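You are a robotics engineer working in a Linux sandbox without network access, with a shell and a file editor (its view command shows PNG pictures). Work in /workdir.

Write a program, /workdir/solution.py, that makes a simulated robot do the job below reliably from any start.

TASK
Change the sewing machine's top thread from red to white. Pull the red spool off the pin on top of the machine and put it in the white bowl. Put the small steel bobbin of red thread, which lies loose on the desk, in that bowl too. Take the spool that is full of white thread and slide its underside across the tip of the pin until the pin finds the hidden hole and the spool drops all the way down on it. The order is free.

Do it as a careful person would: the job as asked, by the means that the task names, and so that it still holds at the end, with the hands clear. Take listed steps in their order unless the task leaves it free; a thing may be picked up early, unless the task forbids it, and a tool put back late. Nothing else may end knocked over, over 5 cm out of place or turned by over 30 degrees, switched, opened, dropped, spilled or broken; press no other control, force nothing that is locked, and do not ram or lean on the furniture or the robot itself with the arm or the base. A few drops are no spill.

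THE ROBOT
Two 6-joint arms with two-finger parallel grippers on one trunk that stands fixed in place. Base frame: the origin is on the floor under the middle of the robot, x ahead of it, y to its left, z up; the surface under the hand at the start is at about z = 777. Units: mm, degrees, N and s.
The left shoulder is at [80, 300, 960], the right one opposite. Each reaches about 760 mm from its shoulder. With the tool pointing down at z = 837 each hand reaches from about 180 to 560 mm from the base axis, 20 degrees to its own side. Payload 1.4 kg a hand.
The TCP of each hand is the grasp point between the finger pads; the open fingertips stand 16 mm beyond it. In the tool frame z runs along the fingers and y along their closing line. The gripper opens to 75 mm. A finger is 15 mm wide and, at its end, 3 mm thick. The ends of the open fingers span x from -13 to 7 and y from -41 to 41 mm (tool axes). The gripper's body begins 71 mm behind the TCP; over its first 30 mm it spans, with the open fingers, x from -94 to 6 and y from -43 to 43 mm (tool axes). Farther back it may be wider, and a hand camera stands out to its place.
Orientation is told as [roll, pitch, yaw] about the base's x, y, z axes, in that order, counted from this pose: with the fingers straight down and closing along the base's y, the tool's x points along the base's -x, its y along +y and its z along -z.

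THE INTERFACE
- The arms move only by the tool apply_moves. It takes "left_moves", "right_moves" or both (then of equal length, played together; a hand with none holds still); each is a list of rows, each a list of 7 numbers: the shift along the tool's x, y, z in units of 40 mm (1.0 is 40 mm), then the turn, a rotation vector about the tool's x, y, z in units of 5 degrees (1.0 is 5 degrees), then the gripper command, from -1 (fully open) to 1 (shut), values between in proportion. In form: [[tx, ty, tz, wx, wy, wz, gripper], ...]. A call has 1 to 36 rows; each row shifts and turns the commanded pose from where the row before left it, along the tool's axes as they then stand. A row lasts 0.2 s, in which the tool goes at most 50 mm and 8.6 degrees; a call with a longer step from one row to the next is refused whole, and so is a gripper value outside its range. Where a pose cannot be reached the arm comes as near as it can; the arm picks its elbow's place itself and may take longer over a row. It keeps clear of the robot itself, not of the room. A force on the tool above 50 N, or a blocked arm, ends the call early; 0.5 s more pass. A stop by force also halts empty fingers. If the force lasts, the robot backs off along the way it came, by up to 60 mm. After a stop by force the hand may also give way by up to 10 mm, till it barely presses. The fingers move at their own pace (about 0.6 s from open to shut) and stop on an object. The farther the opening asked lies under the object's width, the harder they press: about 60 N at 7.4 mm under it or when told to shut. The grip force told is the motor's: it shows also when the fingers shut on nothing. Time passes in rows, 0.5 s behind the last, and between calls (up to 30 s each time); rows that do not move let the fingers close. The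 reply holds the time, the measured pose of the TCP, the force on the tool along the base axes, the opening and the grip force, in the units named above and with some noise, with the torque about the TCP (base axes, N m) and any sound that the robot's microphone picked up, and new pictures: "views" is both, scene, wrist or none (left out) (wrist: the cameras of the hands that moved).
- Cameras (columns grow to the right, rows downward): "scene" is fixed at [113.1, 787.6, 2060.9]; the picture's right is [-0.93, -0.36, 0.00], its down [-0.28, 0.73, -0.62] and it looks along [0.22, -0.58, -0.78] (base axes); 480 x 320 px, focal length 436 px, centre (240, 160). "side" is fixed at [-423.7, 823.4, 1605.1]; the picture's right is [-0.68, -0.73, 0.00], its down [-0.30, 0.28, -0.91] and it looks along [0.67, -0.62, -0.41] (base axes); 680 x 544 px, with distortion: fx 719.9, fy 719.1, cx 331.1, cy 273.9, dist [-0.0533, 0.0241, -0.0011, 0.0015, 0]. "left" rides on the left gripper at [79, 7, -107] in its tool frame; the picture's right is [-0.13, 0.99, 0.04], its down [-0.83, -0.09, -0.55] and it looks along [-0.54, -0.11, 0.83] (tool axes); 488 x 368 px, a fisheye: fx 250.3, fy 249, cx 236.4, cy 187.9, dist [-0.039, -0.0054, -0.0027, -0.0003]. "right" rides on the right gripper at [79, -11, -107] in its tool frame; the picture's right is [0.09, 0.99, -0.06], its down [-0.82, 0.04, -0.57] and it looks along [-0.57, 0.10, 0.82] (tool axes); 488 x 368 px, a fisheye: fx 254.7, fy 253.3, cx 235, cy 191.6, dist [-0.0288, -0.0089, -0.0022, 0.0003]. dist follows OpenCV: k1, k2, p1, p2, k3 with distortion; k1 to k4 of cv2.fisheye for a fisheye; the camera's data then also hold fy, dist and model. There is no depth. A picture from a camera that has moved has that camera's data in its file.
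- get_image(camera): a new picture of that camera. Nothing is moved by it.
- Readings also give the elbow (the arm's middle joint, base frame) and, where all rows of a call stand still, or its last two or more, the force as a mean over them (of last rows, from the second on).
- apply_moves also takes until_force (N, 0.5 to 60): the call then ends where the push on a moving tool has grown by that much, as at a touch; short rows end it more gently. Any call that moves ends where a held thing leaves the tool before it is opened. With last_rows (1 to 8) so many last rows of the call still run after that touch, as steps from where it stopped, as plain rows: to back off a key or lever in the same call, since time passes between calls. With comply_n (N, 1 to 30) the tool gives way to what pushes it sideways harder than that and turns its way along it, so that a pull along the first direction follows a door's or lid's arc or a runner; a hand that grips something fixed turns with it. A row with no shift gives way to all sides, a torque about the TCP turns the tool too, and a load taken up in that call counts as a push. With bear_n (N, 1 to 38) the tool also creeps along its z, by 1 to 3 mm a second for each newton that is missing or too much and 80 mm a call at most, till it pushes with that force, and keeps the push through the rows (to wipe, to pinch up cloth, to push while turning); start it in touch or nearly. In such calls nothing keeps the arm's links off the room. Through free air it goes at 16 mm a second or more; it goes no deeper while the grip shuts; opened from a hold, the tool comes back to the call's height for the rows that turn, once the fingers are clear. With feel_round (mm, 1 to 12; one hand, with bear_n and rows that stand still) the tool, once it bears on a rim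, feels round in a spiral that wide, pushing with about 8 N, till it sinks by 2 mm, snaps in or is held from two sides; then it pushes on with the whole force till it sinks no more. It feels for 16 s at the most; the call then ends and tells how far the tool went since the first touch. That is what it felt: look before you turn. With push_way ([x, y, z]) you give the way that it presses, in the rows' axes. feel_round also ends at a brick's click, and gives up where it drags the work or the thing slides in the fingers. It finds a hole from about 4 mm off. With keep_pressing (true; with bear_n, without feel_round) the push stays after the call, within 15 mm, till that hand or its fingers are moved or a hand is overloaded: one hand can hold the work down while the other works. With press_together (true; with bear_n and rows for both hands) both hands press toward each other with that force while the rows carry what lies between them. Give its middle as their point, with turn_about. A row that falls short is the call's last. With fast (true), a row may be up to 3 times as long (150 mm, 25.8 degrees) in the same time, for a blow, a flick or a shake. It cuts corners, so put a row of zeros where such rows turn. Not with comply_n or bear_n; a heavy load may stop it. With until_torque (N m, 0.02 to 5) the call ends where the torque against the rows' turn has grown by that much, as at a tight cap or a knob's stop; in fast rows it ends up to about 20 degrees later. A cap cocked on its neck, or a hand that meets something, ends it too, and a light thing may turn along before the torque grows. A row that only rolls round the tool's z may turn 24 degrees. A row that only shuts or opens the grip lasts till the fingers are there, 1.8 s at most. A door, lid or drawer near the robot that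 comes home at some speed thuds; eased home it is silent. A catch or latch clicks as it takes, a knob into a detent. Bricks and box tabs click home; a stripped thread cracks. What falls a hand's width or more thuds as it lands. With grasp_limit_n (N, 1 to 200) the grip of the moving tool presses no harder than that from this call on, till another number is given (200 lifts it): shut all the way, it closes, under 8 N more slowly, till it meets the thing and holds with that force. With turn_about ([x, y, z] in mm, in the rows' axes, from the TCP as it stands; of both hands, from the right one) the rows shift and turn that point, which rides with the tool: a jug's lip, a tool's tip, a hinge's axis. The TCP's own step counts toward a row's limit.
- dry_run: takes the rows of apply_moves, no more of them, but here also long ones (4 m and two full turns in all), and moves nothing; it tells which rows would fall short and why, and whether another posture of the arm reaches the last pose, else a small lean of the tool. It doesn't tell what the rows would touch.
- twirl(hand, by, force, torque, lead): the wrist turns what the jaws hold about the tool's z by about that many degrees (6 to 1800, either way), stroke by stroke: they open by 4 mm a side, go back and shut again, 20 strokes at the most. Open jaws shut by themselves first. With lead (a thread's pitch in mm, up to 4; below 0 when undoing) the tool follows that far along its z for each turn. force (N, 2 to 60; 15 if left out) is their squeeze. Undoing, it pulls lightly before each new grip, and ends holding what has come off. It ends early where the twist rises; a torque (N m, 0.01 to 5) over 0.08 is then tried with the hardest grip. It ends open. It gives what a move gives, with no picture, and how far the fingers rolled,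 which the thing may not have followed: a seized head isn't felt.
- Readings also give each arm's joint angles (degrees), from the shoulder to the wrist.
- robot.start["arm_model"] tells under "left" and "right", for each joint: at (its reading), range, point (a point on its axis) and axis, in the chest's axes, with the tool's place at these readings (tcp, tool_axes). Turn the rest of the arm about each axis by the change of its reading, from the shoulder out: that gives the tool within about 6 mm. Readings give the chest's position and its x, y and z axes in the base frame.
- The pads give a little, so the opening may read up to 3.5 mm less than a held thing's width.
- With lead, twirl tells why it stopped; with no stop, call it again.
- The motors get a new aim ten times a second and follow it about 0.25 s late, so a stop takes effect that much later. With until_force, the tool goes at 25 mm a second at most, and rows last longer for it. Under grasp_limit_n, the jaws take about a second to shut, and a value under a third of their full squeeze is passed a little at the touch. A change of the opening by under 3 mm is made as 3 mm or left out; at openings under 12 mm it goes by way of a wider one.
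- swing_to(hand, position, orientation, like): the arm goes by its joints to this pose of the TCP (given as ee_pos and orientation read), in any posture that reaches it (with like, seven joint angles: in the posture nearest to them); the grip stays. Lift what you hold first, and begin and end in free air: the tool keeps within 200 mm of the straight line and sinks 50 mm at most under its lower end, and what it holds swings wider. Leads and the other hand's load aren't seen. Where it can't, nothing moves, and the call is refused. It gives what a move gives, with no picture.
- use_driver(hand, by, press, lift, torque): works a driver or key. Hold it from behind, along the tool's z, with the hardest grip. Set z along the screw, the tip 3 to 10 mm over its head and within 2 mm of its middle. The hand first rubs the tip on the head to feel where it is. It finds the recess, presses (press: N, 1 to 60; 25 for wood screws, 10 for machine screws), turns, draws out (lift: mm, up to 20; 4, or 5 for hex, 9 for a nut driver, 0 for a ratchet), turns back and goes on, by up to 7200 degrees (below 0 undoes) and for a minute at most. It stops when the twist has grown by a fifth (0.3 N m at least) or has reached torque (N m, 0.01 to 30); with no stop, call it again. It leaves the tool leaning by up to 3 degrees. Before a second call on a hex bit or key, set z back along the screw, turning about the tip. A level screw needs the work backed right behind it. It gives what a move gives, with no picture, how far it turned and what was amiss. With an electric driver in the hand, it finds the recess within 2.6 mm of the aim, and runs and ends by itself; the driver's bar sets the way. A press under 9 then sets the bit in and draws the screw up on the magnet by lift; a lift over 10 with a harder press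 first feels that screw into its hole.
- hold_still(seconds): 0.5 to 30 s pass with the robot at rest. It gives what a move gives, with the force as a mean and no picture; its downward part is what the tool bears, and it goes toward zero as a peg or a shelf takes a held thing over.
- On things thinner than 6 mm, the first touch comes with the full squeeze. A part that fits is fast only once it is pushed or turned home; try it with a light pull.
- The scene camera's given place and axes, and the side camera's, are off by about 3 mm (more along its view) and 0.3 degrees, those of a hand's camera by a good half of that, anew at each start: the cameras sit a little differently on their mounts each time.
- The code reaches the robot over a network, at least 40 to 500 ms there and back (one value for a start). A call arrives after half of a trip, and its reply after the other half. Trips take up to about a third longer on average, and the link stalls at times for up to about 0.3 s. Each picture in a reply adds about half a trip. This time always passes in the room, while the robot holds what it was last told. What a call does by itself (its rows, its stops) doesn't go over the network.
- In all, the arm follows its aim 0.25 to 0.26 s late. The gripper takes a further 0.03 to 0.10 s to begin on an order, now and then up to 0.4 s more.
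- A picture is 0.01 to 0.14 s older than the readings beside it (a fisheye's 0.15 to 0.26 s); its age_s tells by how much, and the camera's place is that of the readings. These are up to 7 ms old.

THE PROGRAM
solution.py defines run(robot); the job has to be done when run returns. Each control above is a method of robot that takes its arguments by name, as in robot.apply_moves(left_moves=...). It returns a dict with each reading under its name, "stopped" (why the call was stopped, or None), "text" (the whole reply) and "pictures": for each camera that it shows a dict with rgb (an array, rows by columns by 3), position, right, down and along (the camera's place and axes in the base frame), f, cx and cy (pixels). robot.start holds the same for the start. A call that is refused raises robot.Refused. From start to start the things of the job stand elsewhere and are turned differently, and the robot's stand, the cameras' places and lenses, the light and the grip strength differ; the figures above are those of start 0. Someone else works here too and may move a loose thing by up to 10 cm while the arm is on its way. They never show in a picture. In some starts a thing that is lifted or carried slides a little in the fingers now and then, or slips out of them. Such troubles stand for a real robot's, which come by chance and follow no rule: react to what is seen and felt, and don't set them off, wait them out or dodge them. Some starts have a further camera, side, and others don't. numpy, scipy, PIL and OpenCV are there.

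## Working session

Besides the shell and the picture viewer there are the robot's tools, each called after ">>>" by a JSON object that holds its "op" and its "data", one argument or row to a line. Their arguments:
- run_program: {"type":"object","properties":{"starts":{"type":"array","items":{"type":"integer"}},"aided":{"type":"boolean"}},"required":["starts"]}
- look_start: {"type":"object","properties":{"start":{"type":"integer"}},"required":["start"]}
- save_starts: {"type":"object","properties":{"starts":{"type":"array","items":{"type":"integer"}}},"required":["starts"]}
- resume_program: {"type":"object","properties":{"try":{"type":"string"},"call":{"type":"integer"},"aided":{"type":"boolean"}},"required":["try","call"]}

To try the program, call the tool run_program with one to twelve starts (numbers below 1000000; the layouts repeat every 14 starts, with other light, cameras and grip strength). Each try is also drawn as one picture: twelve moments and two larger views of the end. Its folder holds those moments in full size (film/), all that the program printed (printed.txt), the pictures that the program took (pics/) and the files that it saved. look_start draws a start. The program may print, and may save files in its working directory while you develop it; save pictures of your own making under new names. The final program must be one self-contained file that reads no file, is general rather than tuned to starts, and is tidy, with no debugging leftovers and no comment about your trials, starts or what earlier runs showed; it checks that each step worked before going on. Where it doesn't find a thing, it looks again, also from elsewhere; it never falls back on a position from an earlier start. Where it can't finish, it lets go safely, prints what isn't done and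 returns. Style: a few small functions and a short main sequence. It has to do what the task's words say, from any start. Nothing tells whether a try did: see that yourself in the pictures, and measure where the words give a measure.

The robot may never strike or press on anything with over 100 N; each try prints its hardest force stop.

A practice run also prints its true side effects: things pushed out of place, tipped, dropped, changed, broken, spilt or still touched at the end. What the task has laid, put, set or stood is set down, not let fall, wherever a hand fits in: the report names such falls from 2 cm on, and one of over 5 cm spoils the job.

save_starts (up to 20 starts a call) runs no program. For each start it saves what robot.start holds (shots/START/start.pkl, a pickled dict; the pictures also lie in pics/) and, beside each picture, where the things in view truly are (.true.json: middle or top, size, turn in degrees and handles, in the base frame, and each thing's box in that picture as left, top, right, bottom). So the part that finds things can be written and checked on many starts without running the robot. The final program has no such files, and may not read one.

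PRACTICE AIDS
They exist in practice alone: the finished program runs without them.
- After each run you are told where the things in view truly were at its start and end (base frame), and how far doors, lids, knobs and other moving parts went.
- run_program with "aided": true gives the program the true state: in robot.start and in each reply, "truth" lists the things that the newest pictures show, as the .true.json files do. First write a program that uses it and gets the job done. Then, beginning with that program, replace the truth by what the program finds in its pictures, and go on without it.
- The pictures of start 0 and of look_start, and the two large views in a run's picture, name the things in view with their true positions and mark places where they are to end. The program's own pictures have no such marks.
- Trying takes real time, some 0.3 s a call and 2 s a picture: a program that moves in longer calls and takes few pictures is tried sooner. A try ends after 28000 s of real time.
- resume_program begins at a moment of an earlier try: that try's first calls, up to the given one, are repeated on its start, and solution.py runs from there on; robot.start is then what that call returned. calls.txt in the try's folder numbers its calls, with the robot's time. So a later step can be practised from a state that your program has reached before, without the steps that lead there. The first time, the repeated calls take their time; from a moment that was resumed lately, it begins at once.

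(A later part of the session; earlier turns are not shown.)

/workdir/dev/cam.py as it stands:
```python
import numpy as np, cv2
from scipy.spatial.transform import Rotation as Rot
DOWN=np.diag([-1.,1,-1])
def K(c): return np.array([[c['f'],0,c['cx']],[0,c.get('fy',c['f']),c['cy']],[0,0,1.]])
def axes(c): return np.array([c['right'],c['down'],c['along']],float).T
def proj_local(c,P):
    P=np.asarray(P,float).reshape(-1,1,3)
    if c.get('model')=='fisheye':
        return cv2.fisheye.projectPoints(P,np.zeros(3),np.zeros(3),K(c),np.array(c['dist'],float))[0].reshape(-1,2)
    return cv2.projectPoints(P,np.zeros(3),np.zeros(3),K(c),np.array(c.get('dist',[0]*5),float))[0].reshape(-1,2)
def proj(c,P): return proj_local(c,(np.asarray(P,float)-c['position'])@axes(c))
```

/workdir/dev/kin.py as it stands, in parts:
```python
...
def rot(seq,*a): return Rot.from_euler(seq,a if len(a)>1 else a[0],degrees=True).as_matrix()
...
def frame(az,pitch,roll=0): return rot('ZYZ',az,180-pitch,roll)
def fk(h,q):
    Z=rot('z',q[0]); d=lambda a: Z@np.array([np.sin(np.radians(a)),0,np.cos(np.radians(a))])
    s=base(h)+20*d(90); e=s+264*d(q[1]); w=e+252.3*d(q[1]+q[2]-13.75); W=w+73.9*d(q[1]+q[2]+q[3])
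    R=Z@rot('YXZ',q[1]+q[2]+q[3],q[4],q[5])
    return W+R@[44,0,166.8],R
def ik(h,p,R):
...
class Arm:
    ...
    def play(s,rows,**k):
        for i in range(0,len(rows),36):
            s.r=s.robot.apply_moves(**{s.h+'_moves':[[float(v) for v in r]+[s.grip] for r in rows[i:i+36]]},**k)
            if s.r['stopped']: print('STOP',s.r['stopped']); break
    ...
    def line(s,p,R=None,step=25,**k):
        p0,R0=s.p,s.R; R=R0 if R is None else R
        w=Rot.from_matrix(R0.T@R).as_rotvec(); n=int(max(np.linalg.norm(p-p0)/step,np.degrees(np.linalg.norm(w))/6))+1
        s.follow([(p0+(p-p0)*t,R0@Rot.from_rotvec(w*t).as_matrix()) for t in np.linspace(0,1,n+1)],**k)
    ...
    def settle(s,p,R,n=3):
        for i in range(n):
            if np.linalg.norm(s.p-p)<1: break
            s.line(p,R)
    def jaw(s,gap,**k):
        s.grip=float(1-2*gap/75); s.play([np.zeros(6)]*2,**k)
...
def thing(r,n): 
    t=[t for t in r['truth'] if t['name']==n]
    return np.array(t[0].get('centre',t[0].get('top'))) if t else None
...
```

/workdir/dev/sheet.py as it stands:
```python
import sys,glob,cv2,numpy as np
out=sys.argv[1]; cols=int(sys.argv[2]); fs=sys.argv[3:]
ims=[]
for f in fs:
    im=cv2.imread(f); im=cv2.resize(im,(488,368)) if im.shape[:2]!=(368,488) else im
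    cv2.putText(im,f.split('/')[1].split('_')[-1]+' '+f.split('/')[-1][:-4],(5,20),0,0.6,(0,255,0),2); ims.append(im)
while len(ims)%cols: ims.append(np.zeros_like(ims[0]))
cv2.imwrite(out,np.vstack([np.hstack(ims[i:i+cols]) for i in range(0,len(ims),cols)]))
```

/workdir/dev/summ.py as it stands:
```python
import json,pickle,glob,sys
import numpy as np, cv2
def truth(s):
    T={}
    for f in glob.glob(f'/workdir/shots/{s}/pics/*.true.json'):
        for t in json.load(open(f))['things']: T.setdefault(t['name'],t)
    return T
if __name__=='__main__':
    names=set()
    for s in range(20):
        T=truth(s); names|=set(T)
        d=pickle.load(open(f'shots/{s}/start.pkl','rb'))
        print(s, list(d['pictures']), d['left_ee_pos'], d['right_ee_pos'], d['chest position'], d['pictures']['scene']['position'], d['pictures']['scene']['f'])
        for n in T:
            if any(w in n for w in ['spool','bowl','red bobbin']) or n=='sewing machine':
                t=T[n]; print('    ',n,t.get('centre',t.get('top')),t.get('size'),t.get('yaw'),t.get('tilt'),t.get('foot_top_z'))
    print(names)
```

>>> {"op": "run_program", "data": {
  "starts": [0,3,10],
  "aided": true
}}

```text
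start 0: the program ran to its end; ended at 214 s after 80 calls; force stops 0; side effects: spool red is still touched; picture: runs/004_start0/film.png
truly, at the start (base frame, mm): red thread spool middle [607.0, 18.0, 1099.0], turned -2.0 degrees; button bowl middle [505.0, -251.0, 799.0], turned -78.0 degrees; red bobbin middle [454.0, -43.0, 783.0], turned 15.0 degrees; white thread spool middle [459.0, 370.0, 803.0], turned 83.0 degrees; spool pin top [607.0, 18.0, 1073.0], turned -2.0 degrees; bobbin cover middle [534.0, 286.0, 853.0], slid to 0.0 (shut 0.0, open 33.0); soft tape measure middle [329.0, 401.0, 778.0], its own corners [[316.0, -379.0, 778.0], [358.0, 1180.0, 778.0], [341.0, 1180.0, 778.0], [299.0, -379.0, 778.0]], 100% lying open; start button middle [543.0, 288.0, 954.0], slid to -0.0 (shut 0.0, open 3.0); reverse button middle [543.0, 288.0, 995.0], slid to -0.0 (shut 0.0, open 3.0); needle bar middle [608.0, 282.0, 921.0], slid to 0.1 (shut 0.0, open 29.0); presser foot middle [622.0, 283.0, 887.0], slid to 8.3 (shut 0.0, open 8.0); presser foot lever middle [623.0, 205.0, 957.0], turned to 38.0 degrees (shut 0.0, open 38.0); blue test strip middle [477.0, 533.0, 778.0], its own corners [[396.0, 480.0, 778.0], [562.0, 491.0, 778.0], [558.0, 584.0, 778.0], [392.0, 573.0, 778.0]], 100% lying open; sewing machine middle [600.0, 144.0, 951.0], turned -92.0 degrees; speed slider middle [502.0, 42.0, 824.0], slid to 0.0 (shut 0.0, open 42.0); sewing machine power switch middle [560.0, -59.0, 808.0], slid to 0.0 (shut 0.0, open 10.0)
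truly, at the end (base frame, mm): red thread spool middle [656.0, -428.0, 983.0], turned -68.0 degrees; button bowl middle [505.0, -251.0, 799.0], turned -78.0 degrees; red bobbin middle [454.0, -43.0, 783.0], turned 15.0 degrees; white thread spool middle [459.0, 370.0, 803.0], turned 83.0 degrees; spool pin top [607.0, 18.0, 1073.0], turned -2.0 degrees; bobbin cover middle [534.0, 286.0, 853.0], slid to 0.0 (shut 0.0, open 33.0); soft tape measure middle [329.0, 401.0, 778.0], its own corners [[316.0, -379.0, 778.0], [358.0, 1180.0, 778.0], [341.0, 1180.0, 778.0], [299.0, -379.0, 778.0]], 100% lying open; start button middle [543.0, 288.0, 954.0], slid to -0.0 (shut 0.0, open 3.0); reverse button middle [543.0, 288.0, 995.0], slid to -0.0 (shut 0.0, open 3.0); presser foot middle [622.0, 283.0, 887.0], slid to 8.3 (shut 0.0, open 8.0); presser foot lever middle [623.0, 205.0, 957.0], turned to 38.0 degrees (shut 0.0, open 38.0); blue test strip middle [477.0, 533.0, 778.0], its own corners [[396.0, 480.0, 778.0], [562.0, 491.0, 778.0], [558.0, 584.0, 778.0], [392.0, 573.0, 778.0]], 100% lying open; sewing machine middle [600.0, 144.0, 951.0], turned -92.0 degrees; speed slider middle [502.0, 42.0, 824.0], slid to 0.0 (shut 0.0, open 42.0); sewing machine cord middle [730.0, -222.0, 810.0]; sewing machine plug middle [908.0, -291.0, 902.0], turned -92.0 degrees
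truly, parts that move: bobbin cover slides from 0 (shut) to 33 (open) mm: 0 at the start, 0 to 0 on the way, 0 at the end; start button slides from 0 (shut) to 3 (open) mm: -0 at the start, -0 to -0 on the way, -0 at the end; reverse button slides from 0 (shut) to 3 (open) mm: -0 at the start, -0 to -0 on the way, -0 at the end; needle bar slides from 0 (shut) to 29 (open) mm: 0.1 at the start, 0.1 to 0.1 on the way, 0.1 at the end; presser foot slides from 0 (shut) to 8 (open) mm: 8.3 at the start, 8.3 to 8.3 on the way, 8.3 at the end; presser foot lever turns from 0 (shut) to 38 (open) degrees: 38 at the start, 38 to 38 on the way, 38 at the end; speed slider slides from 0 (shut) to 42 (open) mm: 0 at the start, 0 to 0 on the way, 0 at the end; sewing machine power switch slides from 0 (shut) to 10 (open) mm: 0 at the start, 0 to 0 on the way, 0 at the end
shot 1  [ 608.8   15.  1105.2] [30.0, 32.4, 0.0, 65.0, 7.7, 90.5, -0.2] [2.8, 2.3, -0.6] 25.1 60.4
shot 2  [ 604.7   11.5 1190.2] [29.8, 39.4, 0.0, 34.1, 30.7, 90.2, -0.2] [3.6, 2.0, 1.8] 25.1 59.9
shot 3  [ 656.6 -429.   994.3] [-5.6, 36.0, 0.0, 76.9, 4.8, 122.0, 28.8] [-9.8, -0.4, -2.0] 24.8 59.9

start 3: the program ran to its end; ended at 217 s after 79 calls; force stops 0; side effects: spool red is still touched; picture: runs/004_start3/film.png
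truly, at the start (base frame, mm): red thread spool middle [530.0, -67.0, 988.0], turned -5.0 degrees; button bowl middle [399.0, -346.0, 719.0], turned -14.0 degrees; red bobbin middle [322.0, -146.0, 705.0], turned 58.0 degrees; white thread spool middle [356.0, 50.0, 723.0], turned -52.0 degrees; spool pin top [530.0, -67.0, 965.0], turned -5.0 degrees; reverse button middle [488.0, 177.0, 895.0], slid to -0.0 (shut 0.0, open 3.0); start button middle [488.0, 177.0, 858.0], slid to -0.0 (shut 0.0, open 3.0); bobbin cover middle [480.0, 175.0, 768.0], slid to 0.0 (shut 0.0, open 30.0); hand wheel middle [513.0, -148.0, 912.0], turned to 0.0 degrees (shut 0.0, open 360.0); needle bar middle [546.0, 168.0, 829.0], slid to 0.1 (shut 0.0, open 26.0); soft tape measure middle [303.0, 290.0, 700.0], its own corners [[247.0, -405.0, 700.0], [374.0, 983.0, 700.0], [359.0, 984.0, 700.0], [232.0, -404.0, 700.0]], 100% lying open; blue test strip middle [443.0, 399.0, 700.0], its own corners [[368.0, 357.0, 700.0], [516.0, 357.0, 700.0], [518.0, 440.0, 700.0], [369.0, 440.0, 700.0]], 100% lying open; presser foot middle [558.0, 168.0, 798.0], slid to 7.4 (shut 0.0, open 7.0); stitch pattern dial middle [449.0, -66.0, 897.0], turned to -35.0 degrees (shut -35.0, open 35.0); sewing machine power switch middle [483.0, -133.0, 728.0], slid to 0.0 (shut 0.0, open 9.0); stitch length dial middle [449.0, -66.0, 825.0], turned to -20.0 degrees (shut -60.0, open 60.0)
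truly, at the end (base frame, mm): red thread spool middle [656.0, -429.0, 988.0], turned -67.0 degrees; button bowl middle [399.0, -346.0, 719.0], turned -14.0 degrees; red bobbin middle [322.0, -146.0, 705.0], turned 58.0 degrees; white thread spool middle [356.0, 50.0, 723.0], turned -52.0 degrees; spool pin top [530.0, -67.0, 965.0], turned -5.0 degrees; bobbin cover middle [480.0, 175.0, 768.0], slid to 0.0 (shut 0.0, open 30.0); soft tape measure middle [303.0, 290.0, 700.0], its own corners [[247.0, -405.0, 700.0], [374.0, 983.0, 700.0], [359.0, 984.0, 700.0], [232.0, -404.0, 700.0]], 100% lying open; blue test strip middle [443.0, 399.0, 700.0], its own corners [[368.0, 357.0, 700.0], [516.0, 357.0, 700.0], [518.0, 440.0, 700.0], [369.0, 440.0, 700.0]], 100% lying open; sewing machine plug middle [780.0, -361.0, 812.0], turned -95.0 degrees; sewing machine cord middle [625.0, -288.0, 730.0]; sewing machine middle [531.0, 45.0, 856.0], turned -95.0 degrees; hand wheel middle [513.0, -148.0, 912.0], turned to -0.0 degrees (shut 0.0, open 360.0); stitch pattern dial middle [449.0, -66.0, 897.0], turned to -35.0 degrees (shut -35.0, open 35.0); speed slider middle [437.0, -40.0, 742.0], slid to 0.0 (shut 0.0, open 37.0); stitch length dial middle [449.0, -66.0, 825.0], turned to -20.0 degrees (shut -60.0, open 60.0); empty reel middle [688.0, 567.0, 722.0], turned 51.0 degrees
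truly, parts that move: reverse button slides from 0 (shut) to 3 (open) mm: -0 at the start, -0 to -0 on the way, -0 at the end; start button slides from 0 (shut) to 3 (open) mm: -0 at the start, -0 to -0 on the way, -0 at the end; bobbin cover slides from 0 (shut) to 30 (open) mm: 0 at the start, 0 to 0 on the way, 0 at the end; hand wheel turns from 0 (shut) to 360 (open) degrees: 0 at the start, 0 to 0 on the way, -0 at the end; needle bar slides from 0 (shut) to 26 (open) mm: 0.1 at the start, 0.1 to 0.1 on the way, 0.1 at the end; presser foot slides from 0 (shut) to 7 (open) mm: 7.4 at the start, 7.4 to 7.4 on the way, 7.4 at the end; stitch pattern dial turns from -35 (shut) to 35 (open) degrees: -35 at the start, -35 to -35 on the way, -35 at the end; sewing machine power switch slides from 0 (shut) to 9 (open) mm: 0 at the start, 0 to 0 on the way, 0 at the end
shot 1  [530.2 -66.7 995.5] [26.3, 13.2, 0.0, 118.2, -26.6, 89.7, 0.0] [-1.4, -0.6, 0.5] 23.7 58.3
shot 2  [ 530.5  -65.9 1055.8] [26.3, 9.0, 0.0, 107.1, -9.4, 89.6, 0.0] [-0.1, 0.5, -1.8] 23.4 58.2
shot 3  [ 657.6 -428.4  994.8] [-5.5, 36.3, 0.0, 76.1, 5.5, 122.5, 29.4] [-8.8, 0.1, -1.9] 22.2 58.1

start 10: the program ran to its end; ended at 228 s after 80 calls; force stops 0; side effects: spool red is still touched; picture: runs/004_start10/film.png
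truly, at the start (base frame, mm): red thread spool middle [545.0, 16.0, 980.0], turned -5.0 degrees; button bowl middle [436.0, -128.0, 710.0], turned -15.0 degrees; red bobbin middle [386.0, -5.0, 696.0], turned -155.0 degrees; white thread spool middle [346.0, 265.0, 714.0], turned -156.0 degrees; spool pin top [545.0, 16.0, 956.0], turned -5.0 degrees; reverse button middle [500.0, 260.0, 886.0], slid to -0.0 (shut 0.0, open 3.0); start button middle [500.0, 260.0, 849.0], slid to -0.0 (shut 0.0, open 3.0); bobbin cover middle [492.0, 259.0, 758.0], slid to 0.0 (shut 0.0, open 30.0); presser foot middle [570.0, 252.0, 789.0], slid to 7.5 (shut 0.0, open 7.0); soft tape measure middle [314.0, 371.0, 691.0], its own corners [[265.0, -326.0, 691.0], [377.0, 1068.0, 691.0], [362.0, 1069.0, 691.0], [250.0, -325.0, 691.0]], 100% lying open; sewing machine middle [545.0, 128.0, 847.0], turned -95.0 degrees; hand wheel middle [529.0, -66.0, 903.0], turned to 0.0 degrees (shut 0.0, open 360.0); blue test strip middle [453.0, 483.0, 691.0], its own corners [[378.0, 440.0, 691.0], [527.0, 441.0, 691.0], [527.0, 525.0, 691.0], [378.0, 523.0, 691.0]], 100% lying open; stitch pattern dial middle [464.0, 16.0, 888.0], turned to -35.0 degrees (shut -35.0, open 35.0); stitch length dial middle [464.0, 16.0, 816.0], turned to -20.0 degrees (shut -60.0, open 60.0); speed slider middle [452.0, 42.0, 733.0], slid to 0.0 (shut 0.0, open 37.0)
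truly, at the end (base frame, mm): red thread spool middle [661.0, -437.0, 988.0], turned -80.0 degrees; button bowl middle [436.0, -128.0, 710.0], turned -15.0 degrees; red bobbin middle [386.0, -5.0, 696.0], turned -155.0 degrees; white thread spool middle [346.0, 265.0, 714.0], turned -156.0 degrees; spool pin top [545.0, 16.0, 956.0], turned -5.0 degrees; reverse button middle [500.0, 260.0, 886.0], slid to -0.0 (shut 0.0, open 3.0); start button middle [500.0, 260.0, 849.0], slid to -0.0 (shut 0.0, open 3.0); bobbin cover middle [492.0, 259.0, 758.0], slid to 0.0 (shut 0.0, open 30.0); presser foot middle [570.0, 252.0, 789.0], slid to 7.5 (shut 0.0, open 7.0); soft tape measure middle [314.0, 371.0, 691.0], its own corners [[265.0, -326.0, 691.0], [377.0, 1068.0, 691.0], [362.0, 1069.0, 691.0], [250.0, -325.0, 691.0]], 100% lying open; sewing machine middle [545.0, 128.0, 847.0], turned -95.0 degrees; blue test strip middle [453.0, 483.0, 691.0], its own corners [[378.0, 440.0, 691.0], [527.0, 441.0, 691.0], [527.0, 525.0, 691.0], [378.0, 523.0, 691.0]], 100% lying open; sewing machine plug middle [800.0, -276.0, 802.0], turned -95.0 degrees; stitch pattern dial middle [464.0, 16.0, 888.0], turned to -35.0 degrees (shut -35.0, open 35.0); stitch length dial middle [464.0, 16.0, 816.0], turned to -20.0 degrees (shut -60.0, open 60.0); speed slider middle [452.0, 42.0, 733.0], slid to 0.0 (shut 0.0, open 37.0)
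truly, parts that move: reverse button slides from 0 (shut) to 3 (open) mm: -0 at the start, -0 to -0 on the way, -0 at the end; start button slides from 0 (shut) to 3 (open) mm: -0 at the start, -0 to -0 on the way, -0 at the end; bobbin cover slides from 0 (shut) to 30 (open) mm: 0 at the start, 0 to 0 on the way, 0 at the end; presser foot slides from 0 (shut) to 7 (open) mm: 7.5 at the start, 7.5 to 7.5 on the way, 7.5 at the end; hand wheel turns from 0 (shut) to 360 (open) degrees: 0 at the start, 0 to 0 on the way, 0 at the end; stitch pattern dial turns from -35 (shut) to 35 (open) degrees: -35 at the start, -35 to -35 on the way, -35 at the end; stitch length dial turns from -60 (shut) to 60 (open) degrees: -20 at the start, -20 to -20 on the way, -20 at the end; speed slider slides from 0 (shut) to 37 (open) mm: 0 at the start, 0 to 0 on the way, 0 at the end
shot 1  [542.4  19.7 985.8] [33.4, 24.8, 0.0, 104.3, -23.8, 89.5, 0.2] [1.4, 1.0, 2.0] 23.9 55.1
shot 2  [ 543.8   17.6 1044.4] [33.2, 20.9, 0.0, 94.3, -8.5, 89.8, 0.3] [-1.8, -0.6, -4.0] 23.9 54.9
shot 3  [ 657.  -431.   993.6] [-5.7, 36.3, 0.0, 76.6, 4.9, 122.2, 28.8] [-0.3, -0.7, -0.5] 23.8 54.9
```

```bash
cd /workdir; cat > dev/fiterr.py <<'E'
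import sys; sys.path.insert(0,'/workdir/dev')
from kin import *
from scipy.optimize import least_squares
np.set_printoptions(precision=2)
for s in [0,3,10]:
    L=[l for l in pickle.load(open(f'runs/004_start{s}/log.pkl','rb')) if l[4]]
    Q=[ik('right',l[1],l[2]) for l in L]; T=np.array([l[4]['centre'] for l in L]); tilt=np.array([l[4]['tilt'] for l in L])
    dq=np.clip(np.diff(np.array([Q[0]]+Q),axis=0),-1,1)
    print(s,len(L),[l[6] for l in L][::6])
    for mode in ['none','off','off+base','off+sag','off+sag+back']:
        def res(x):
            out=[];tl=[]
            for q,t,ti,d in zip(Q,T,tilt,dq):
                e=x[5:11].copy() if 'off' in mode else np.zeros(6)
                if 'sag' in mode:
                    s2,s3,s4=np.sin(np.radians([q[1],q[1]+q[2]-13.75,q[1:4].sum()]))
                    e[1:4]+=x[11:14]*[s2+.6*s3+.2*s4,s3+.3*s4,s4]
                if 'back' in mode: e+=x[14:20]*d
                p,R=fk('right',q+e); 
                if 'base' in mode: p=p+x[20:23]
                out.append(p+R@x[:3]-t)
                ax=R@rot('yx',x[3]+75,x[4])@[0,0,-1]; tl.append(np.degrees(np.arccos(ax[2]))-ti)
            return np.r_[np.ravel(out),tl,x*0.01]
        r=least_squares(res,np.zeros(23)); n=len(L)
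        print(' ',mode,'rms',r.fun[:3*n].reshape(-1,3).std(0),r.fun[3*n:4*n].std().round(2),r.x[:5],r.x[5:11],r.x[11:14],r.x[14:20],r.x[20:])
    if s==0:
        for l,t in list(zip(L,T))[:24]: print(l[0],l[1],t-l[1],l[4]['tilt'],l[5])
E
python3 dev/fiterr.py; python3 dev/sheet.py dev/s.png 3 $(ls runs/004_start*/pics/*right.png | grep -v 000_ )
```

```text
0 62 [25.1, 25.1, 25.1, 24.8, 24.8, 24.8, 24.8, 24.8, 24.8, 24.8, 24.8]
  none rms [3.28 3.55 4.58] 2.11 [17.35 -2.86  0.95 -8.15 -7.37] [0. 0. 0. 0. 0. 0.] [0. 0. 0.] [0. 0. 0. 0. 0. 0.] [0. 0. 0.]
  off rms [0.96 2.71 2.36] 1.41 [19.26 -2.28  3.67 -6.57 -1.52] [-0.77 -1.57  2.14 -2.99 -1.29  2.  ] [0. 0. 0.] [0. 0. 0. 0. 0. 0.] [0. 0. 0.]
  off+base rms [0.66 0.98 1.21] 1.43 [19.02 -0.71  7.08 -6.58 -0.99] [-0.2  -0.15  0.71 -2.99 -1.18  2.26] [-0.  0.  0.] [-0.  0. -0. -0. -0.  0.] [-10.56  -3.92   3.19]
  off+sag rms [1.2  2.6  1.51] 1.42 [19.26 -2.14  5.15 -6.37 -1.58] [-0.7  -3.09  1.96 -2.93 -1.05  2.15] [ 1.    0.79 -0.97] [0. 0. 0. 0. 0. 0.] [0. 0. 0.]
  off+sag+back rms [1.18 2.57 1.49] 1.4 [19.31 -2.19  5.07 -6.32 -1.57] [-0.69 -3.12  1.73 -2.94 -1.03  2.18] [ 1.03  1.01 -1.07] [ 0.01 -0.06 -0.03  0.03  0.09 -0.28] [0. 0. 0.]
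far [ 462.1 -307.2 1147.2] [-10.1   7.2  -4.2] 45 [-0.3, 1.1, -2.4]
far [ 438.9 -419.  1230.9] [ -2.9 -18.   -0.9] 54 [0.1, 0.8, -2.6]
far [ 677.8 -623.1 1109.5] [5.2 7.1 5.5] 76 [-5.5, 3.8, 0.1]
far [ 553.6 -297.8  960. ] [-5.6 10.8 -4. ] 46 [-1.4, -0.1, -1.9]
near [ 552.4 -264.3  960. ] [-5.4 11.3 -4. ] 46 [1.7, -0.4, 0.2]
near [ 549.4 -295.3  959. ] [-5.4 12.3 -4. ] 46 [4.4, -0.2, 0.8]
near [ 546.9 -325.6  958.9] [-5.9 12.6 -3.9] 46 [-3.4, 1.1, -2.1]
near [ 548.9 -294.7  958.2] [-5.9 10.7 -4.2] 46 [4.8, -0.6, 1.1]
near [ 550.  -295.5  938.4] [-6.  11.5 -3.4] 45 [3.4, -0.1, 2.7]
near [ 546.2 -294.7  952.1] [-5.2 11.7 -4.1] 46 [-0.2, -1.4, -3.6]
near [ 518.8 -293.8  956.8] [-5.8 11.8 -3.8] 46 [6.5, -0.1, 0.4]
near [ 547.4 -294.7  963.2] [-5.4 10.7 -4.2] 45 [-6.0, 0.0, -1.7]
far [ 637.2 -419.3 1023.9] [  5.8   6.3 -10.9] 34 [-7.0, -0.1, -3.0]
far [ 709.4 -325.   969.2] [-1.4 17.   0.8] 67 [10.2, -0.9, 0.1]
far [ 520.6 -497.7 1027.2] [-14.6 -19.3  -0.2] 69 [4.9, 0.0, -1.8]
far [ 510.  -437.2 1146.3] [-13.  -19.8  -3.3] 65 [-1.0, -0.9, -3.0]
near [ 509.3 -406.6 1150.5] [-12.3 -19.4  -3.5] 64 [-4.5, -2.0, -5.2]
near [ 509.3 -435.  1152.3] [-12.3 -18.   -3.3] 64 [2.3, 1.1, 1.2]
near [ 508.2 -466.7 1152.5] [-12.2 -19.3  -2.5] 64 [-1.1, 0.1, -0.9]
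near [ 511.  -435.1 1151.4] [-12.  -19.9  -2.4] 64 [1.1, -0.7, -1.2]
near [ 510.6 -435.1 1121.5] [-12.6 -19.9  -2.5] 65 [5.3, -0.4, 1.9]
near [ 509.7 -435.4 1149.3] [-12.7 -19.6  -2.3] 64 [-1.4, -0.9, -3.2]
near [ 481.  -434.  1155.5] [-13.  -20.   -2.5] 64 [5.6, -1.3, 2.5]
near [ 504.3 -434.8 1154.5] [-13.3 -20.2  -2.5] 64 [-7.2, -0.1, -5.0]
3 62 [22.5, 22.2, 22.2, 22.2, 22.2, 22.2, 22.2, 22.2, 22.2, 22.2, 22.2]
  none rms [1.66 1.25 1.2 ] 0.77 [ 4.65 -0.5   1.45 -9.86  4.41] [0. 0. 0. 0. 0. 0.] [0. 0. 0.] [0. 0. 0. 0. 0. 0.] [0. 0. 0.]
  off rms [0.57 1.   0.65] 0.66 [ 3.94 -0.44  0.57 -9.94  0.8 ] [-0.16  0.17 -0.03  0.48 -0.98 -2.21] [0. 0. 0.] [0. 0. 0. 0. 0. 0.] [0. 0. 0.]
  off+base rms [0.52 0.93 0.67] 0.66 [ 3.98 -0.61  0.11 -9.95  0.77] [-0.18 -0.03  0.14  0.53 -0.97 -2.22] [0. 0. 0.] [ 0.  0. -0. -0.  0.  0.] [ 1.38  0.05 -0.5 ]
  off+sag rms [0.55 1.01 0.64] 0.66 [ 3.97 -0.5   0.69 -9.93  0.76] [-0.15  0.1  -0.59  0.5  -0.97 -2.22] [ 0.03  0.5  -0.08] [0. 0. 0. 0. 0. 0.] [0. 0. 0.]
  off+sag+back rms [0.53 0.61 0.57] 0.66 [ 3.81 -0.53  0.79 -9.94  0.78] [-0.15  0.03 -0.72  0.59 -0.92 -2.19] [ 0.08  0.62 -0.17] [-0.13 -0.05 -0.01 -0.03 -0.13 -0.03] [0. 0. 0.]
10 62 [23.9, 23.9, 23.9, 23.9, 23.9, 23.9, 23.9, 23.9, 23.9, 23.9, 23.8]
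  none rms [4.46 3.43 3.14] 1.01 [-2.77  2.75  4.52 -1.8  -1.33] [0. 0. 0. 0. 0. 0.] [0. 0. 0.] [0. 0. 0. 0. 0. 0.] [0. 0. 0.]
  off rms [0.97 1.63 1.3 ] 0.34 [-4.61  0.55  0.71 -2.46  0.47] [-1.21  1.01 -1.1   1.86 -3.76 -1.35] [0. 0. 0.] [0. 0. 0. 0. 0. 0.] [0. 0. 0.]
  off+base rms [0.49 1.03 0.55] 0.31 [-4.54  0.06 -1.44 -2.61  0.41] [-1.    0.06 -0.45  2.43 -3.65 -1.35] [-0. -0.  0.] [-0. -0. -0. -0. -0.  0.] [ 6.2  -2.62 -2.74]
  off+sag rms [1.07 1.58 0.78] 0.36 [-4.54  0.29  0.18 -2.59  0.5 ] [-1.24  1.76 -2.28  1.87 -3.92 -1.47] [-0.51  0.63  0.53] [0. 0. 0. 0. 0. 0.] [0. 0. 0.]
  off+sag+back rms [1.01 1.08 0.73] 0.35 [-4.8   0.34  0.31 -2.61  0.46] [-1.25  1.72 -2.23  1.99 -3.86 -1.46] [-0.49  0.6   0.45] [-0.19 -0.02 -0.02 -0.08 -0.19 -0.03] [0. 0. 0.]
```

View /workdir/dev/s.png

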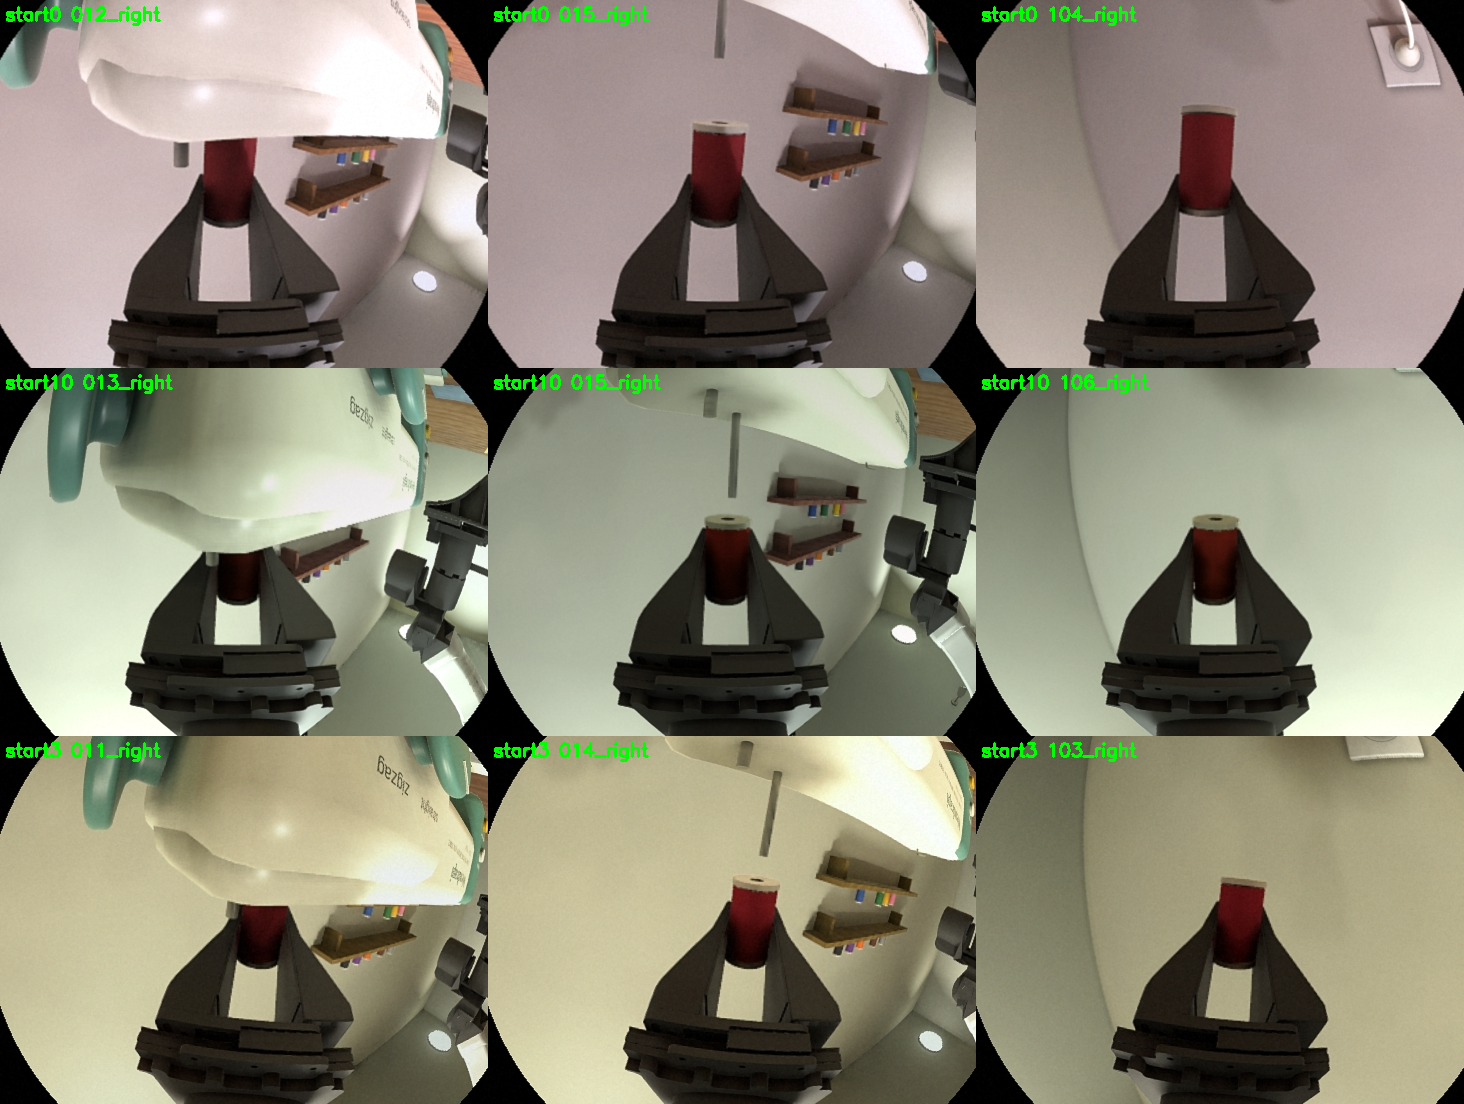

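```bash
cd /workdir; cat > dev/over.py <<'E'
import json,pickle,sys,itertools
sys.path.insert(0,'/workdir/dev')
from cam import *
from summ import truth
np.set_printoptions(precision=1,suppress=True,linewidth=200)
for s in range(14):
    T=truth(s); pin=np.array(T['spool pin']['top']); yaw=T['spool pin']['yaw']; desk=T['button bowl']['foot_top_z'][0]; sc=(pin[2]-desk)/286
    Rm=Rot.from_euler('z',yaw,degrees=True).as_matrix(); o=np.array([pin[0],pin[1],desk]); L=lambda n:((np.array(T[n]['centre'])-o)@Rm/sc)[:2]
    tp=''
    if 'soft tape measure' in T:
        c=(np.array(T['soft tape measure']['own_corners'])-o)@Rm/sc; tp=f'tape {c[0,:2]} {c[1,:2]}'
    print(s,'sc %.3f'%sc,'desk-750s %.0f'%(desk-750*sc),'bowl',L('button bowl'),'%.1f'%(T['button bowl']['size'][0]/sc),'bob',L('red bobbin'),'white',L('white thread spool'),'%.1f'%(T['white thread spool']['size'][2]/sc),tp)
BOX=[([-97,-70,0],[75,312,74]),([-78,-68,74],[55,65,283]),([-64,-68,175],[48,312,283]),([-68,220,135],[48,312,283]),([-97,-32,110],[-78,16,237]),([-50,-99,189],[30,-68,269])]
def box(im,c,lo,hi,f,k,col):
    P=np.array(list(itertools.product(*zip(lo,hi))),float)
    for i,j in itertools.combinations(range(8),2):
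        if bin(i^j).count('1')==1:
            u=proj(c,f(np.linspace(P[i],P[j],12))); cv2.polylines(im,[np.int32((u+.5)*k)],False,col,1)
ims=[]
for s,cam in [(4,'side'),(9,'side'),(13,'side'),(7,'side'),(2,'side'),(1,'side')]:
    d=pickle.load(open(f'shots/{s}/start.pkl','rb')); c=d['pictures'][cam]; k=2
    im=cv2.resize(c['rgb'][:,:,::-1],None,fx=k,fy=k,interpolation=cv2.INTER_CUBIC)
    T=truth(s); pin=np.array(T['spool pin']['top']); yaw=T['spool pin']['yaw']; desk=T['button bowl']['foot_top_z'][0]; sc=(pin[2]-desk)/286
    Rm=Rot.from_euler('z',yaw,degrees=True).as_matrix(); o=np.array([pin[0],pin[1],desk])
    for lo,hi in BOX: box(im,c,lo,hi,lambda P:o+sc*P@Rm.T,k,(255,0,0))
    box(im,c,[-80,-490,840],[140,490,890],lambda P:P,k,(0,255,0))
    for h in ['left','right']:
        R=Rot.from_euler('xyz',d[h+'_orientation'],degrees=True).as_matrix()@DOWN; p=np.array(d[h+'_ee_pos'])
        for lo,hi in [([-94,-43,-101],[6,43,-71]),([-74,-30,-270],[-14,30,-101]),([-130,-30,-197],[-74,30,-137])]: box(im,c,lo,hi,lambda P:p+P@R.T,k,(0,255,255))
    u=np.int32(proj(c,pin+Rm@[-120,50,-130])[0]*k); x=np.clip(u[0]-320,0,im.shape[1]-640); y=np.clip(u[1]-300,0,im.shape[0]-600)
    ims.append(im[y:y+600,x:x+640] if s not in (2,1) else cv2.resize(im,(640,600),interpolation=cv2.INTER_AREA))
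cv2.imwrite('dev/s.png',np.vstack([np.hstack(ims[:3]),np.hstack(ims[3:])]))
E
python3 dev/over.py
```

```text
0 sc 1.035 desk-750s 1 bowl [ -89.4 -263.2] 120.8 bob [-145.7  -64.1] white [-154.8  334.9] 50.2 tape [-267.6 -393.2] [-279.6 1113.7]
1 sc 0.972 desk-750s -1 bowl [-188.6 -273.6] 120.4 bob [-158.5   75.1] white [-136.6  266.9] 50.4 tape [-270.  -392.2] [-273.6 1112.7]
2 sc 1.070 desk-750s 6 bowl [-174.5 -293.4] 120.6 bob [-239.9   45.6] white [-202.9  120.9] 50.5 
3 sc 0.927 desk-750s 5 bowl [-114.6 -312.3] 120.9 bob [-216.2 -104.5] white [-198.1  109.4] 49.6 tape [-272.5 -390. ] [-266.5 1114.2]
4 sc 1.070 desk-750s -0 bowl [ -95.2 -303.6] 120.6 bob [-122.2 -117.3] white [-164.2  174.8] 50.5 tape [-268.  -392.9] [-279.5 1111.8]
5 sc 0.934 desk-750s -4 bowl [-169.7 -205.3] 121.0 bob [-217.1  -44. ] white [-203.2  293. ] 50.3 tape [-268.1 -394.1] [-281.1 1114.5]
6 sc 1.063 desk-750s 1 bowl [ -96.7 -291.1] 120.4 bob [-146.6  -63.8] white [-215.5  110. ] 49.9 tape [-274.  -390.7] [-265.  1116.5]
7 sc 0.941 desk-750s 10 bowl [-122.3 -183. ] 120.1 bob [-154.8   74.6] white [-184.   154.3] 50.0 tape [-271.1 -391.6] [-272.8 1112.7]
8 sc 0.958 desk-750s 5 bowl [-142.6 -254.6] 120.0 bob [-223.2  140.5] white [-154.9  307.9] 50.1 tape [-272.6 -388.6] [-263.4 1113.6]
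9 sc 1.042 desk-750s 7 bowl [-105.7 -208.3] 120.0 bob [-221.   -79.2] white [-162.5  130.3] 49.9 tape [-267.2 -392.5] [-279.7 1109.5]
10 sc 0.927 desk-750s -4 bowl [-103.6 -165.1] 120.9 bob [-169.   -37.5] white [-237.4  249. ] 50.7 tape [-268.9 -394. ] [-279.6 1115.2]
11 sc 0.944 desk-750s -4 bowl [-101.5 -224.8] 120.8 bob [-116.7  -92.2] white [-159.4  246.2] 49.8 tape [-269.9 -391.7] [-274.3 1112.5]
12 sc 1.066 desk-750s -2 bowl [ -94.8 -301.2] 120.0 bob [-203.4 -102.3] white [-169.5  294. ] 50.6 
13 sc 1.059 desk-750s -4 bowl [-120.5 -242.1] 120.8 bob [-203.8   33. ] white [-141.5   91. ] 50.0 tape [-269.3 -393.5] [-276.7 1114.8]
```

View /workdir/dev/s.png

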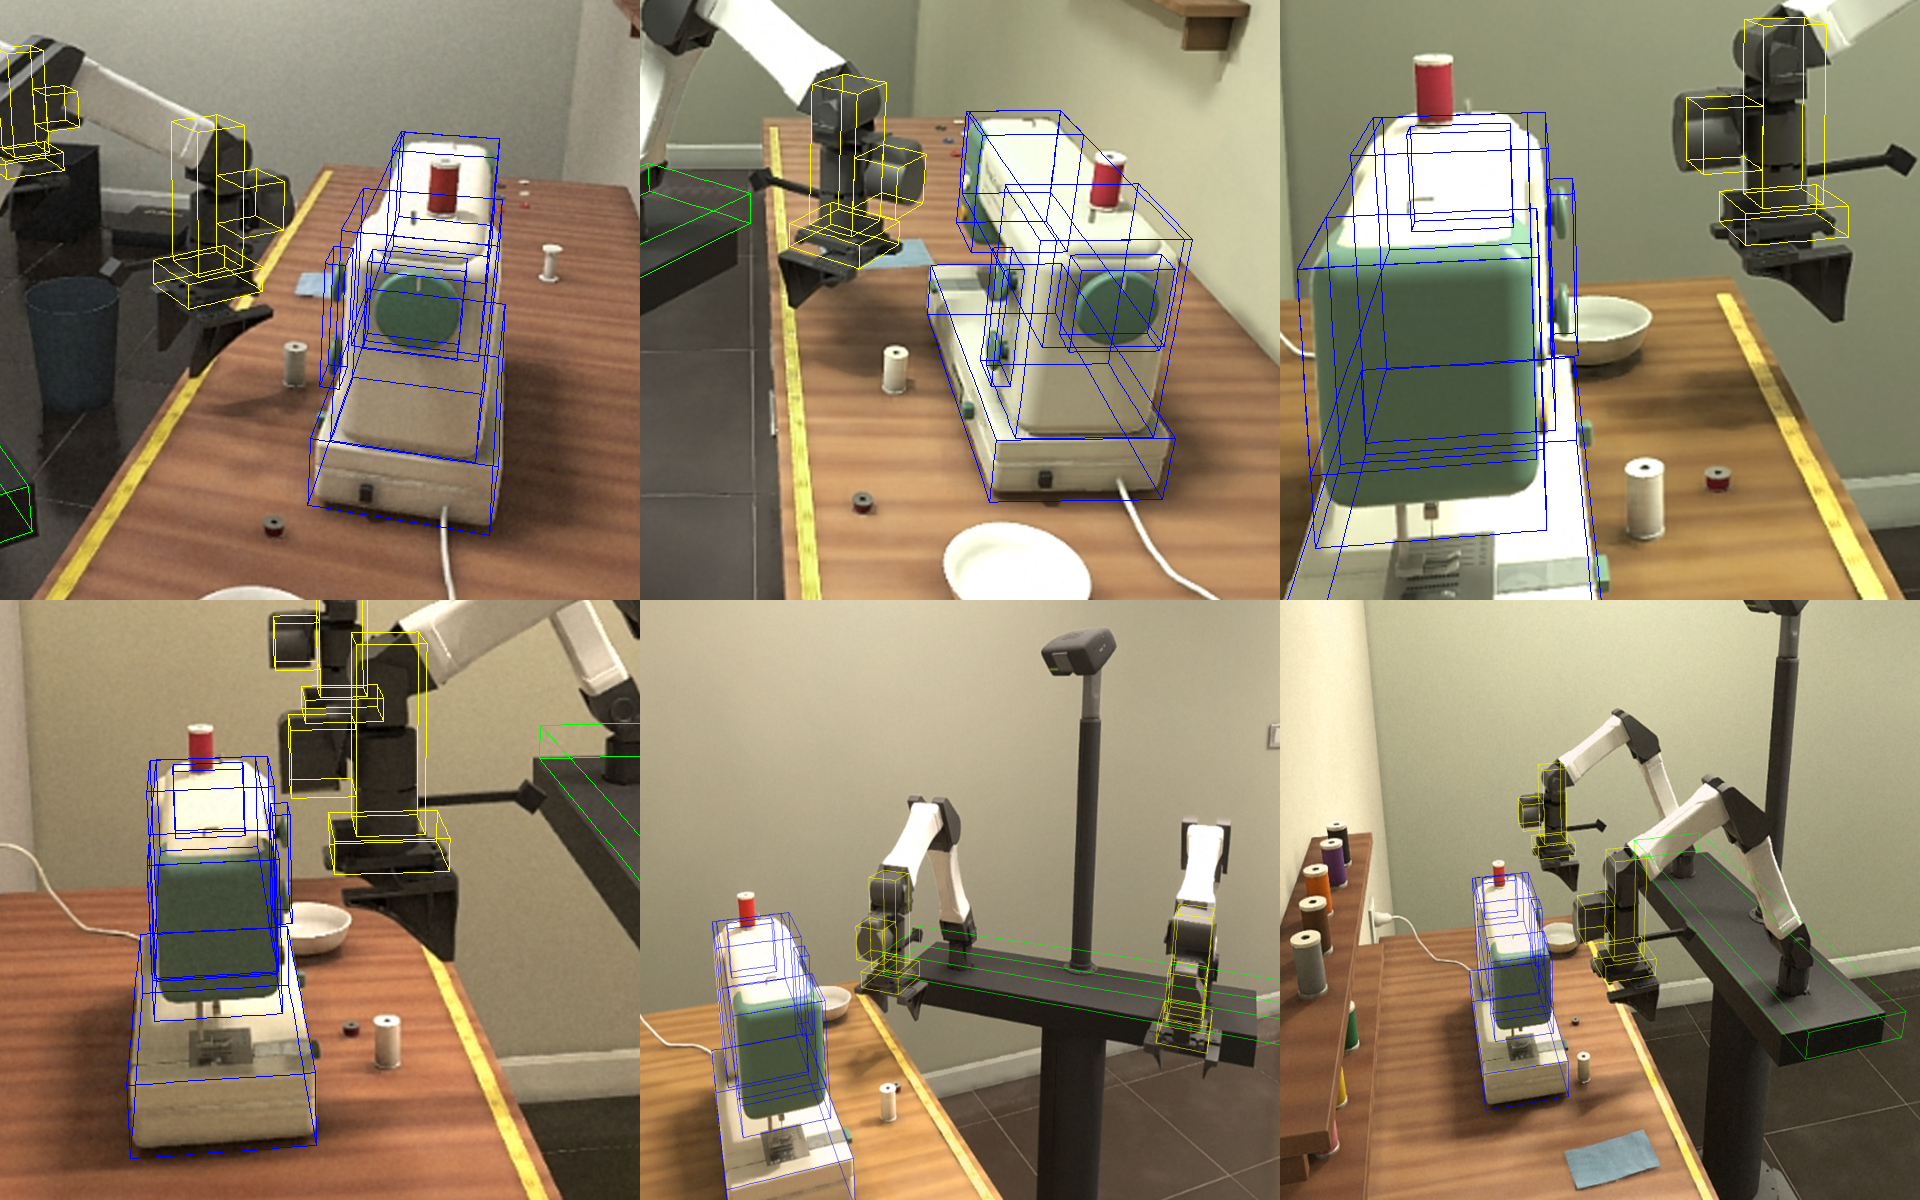

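```bash
cd /workdir
cat > dev/fing.py <<'E'
import sys,pickle; sys.path.insert(0,'/workdir/dev')
from cam import *
np.set_printoptions(precision=1,suppress=True)
d=pickle.load(open('runs/003_start0/shot_right_01.pkl','rb')); c=d['c']; R=d['R']; o=R.T@(c['position']-d['p']); A=R.T@axes(c)
def ray(u):
    x=cv2.fisheye.undistortPoints(np.array([[u]],float),K(c),np.array(c['dist']))[0,0]; return A@np.r_[x,1]
for n,u,k,v in [('tipL',(159,173),1,-37.5),('tipR',(292,178),1,37.5),('outL',(62,298),0,6),('outR',(388,280),0,6),('inL',(156,300),1,-37.5),('inL2',(160,190),1,-37.5),('inR2',(289,195),1,37.5),('inR',(292,320),1,37.5),('lowL',(109,285),1,-37.5)]:
    r=ray(u); print(n,o+r*(v-o[k])/r[k])
im=cv2.resize(c['rgb'][:,:,::-1],None,fx=3,fy=3,interpolation=cv2.INTER_CUBIC); im=np.uint8(255*(im/255)**.6)
for sg in (-1,1):
  for P in [(7,16),(0,16),(-8,16),(0,0),(7,0),(-13,0),(7,-30),(-40,-30),(7,-55),(-80,-55)]:
    u=proj(c,d['p']+R@[P[0],sg*37.5,P[1]])[0]; u=tuple(np.int32((u+.5)*3)); cv2.circle(im,u,2,(0,255,0),-1); cv2.putText(im,str(P),(u[0]+5,u[1]),0,.4,(0,0,255),1)
cv2.imwrite('dev/s.png',im[450:,150:1250])
E
python3 dev/fing.py
cat > solution.py <<'E'
import sys; sys.path.insert(0,'/workdir/dev')
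from kin import *
def run(robot):
    a=Arm(robot,'right'); b=thing(robot.start,'button bowl')
    def show(t): print(t,a.p,a.r['right_orientation'],a.r['right_ft_force'],a.r['stopped'])
    a.jaw(0)
    for r in [0,20,30,38,46]:
        g=b+[-20,-r,45]; g[0]=b[0]
        R=frame(0,10); g=g-R@[0,0,16]
        a.line(g,R); a.settle(g,R); 
        a.line(g-[0,0,70],R,until_force=9); show(f'r={r} tip {a.p+a.R@[0,0,16]-b+[0,0,22]}')
        if r==0:
            print([l for l in a.r['text'].split('\n') if not l.startswith('left')])
            a.play([np.zeros(6)]*3); show('zero')
        a.line(a.p+[0,0,40]); show('up40')
    a.line(np.array([500,-350,1000.]),frame(0,60)); show('s')
    a.play([[0,0,1,0,0,0]]*2+[[-1,0,0,0,0,0]]*8); show('far'); print(a.r['text'][-400:])
    a.play([[1,0,0,0,0,0]]*8+[[0,0,-1,0,0,0]]*2); show('back')
E
```

```text
tipL [ 11.7 -37.5   3.1]
tipR [ 2.7 37.5 18.1]
outL [  6.  -62.4 -71. ]
outR [  6.   60.5 -62.6]
inL [-35.8 -37.5 -41.9]
inL2 [  2.  -37.5   1.9]
inR2 [-8.6 37.5 16.2]
inR [-55.   37.5 -45. ]
lowL [ 22.6 -37.5 -72.3]
```

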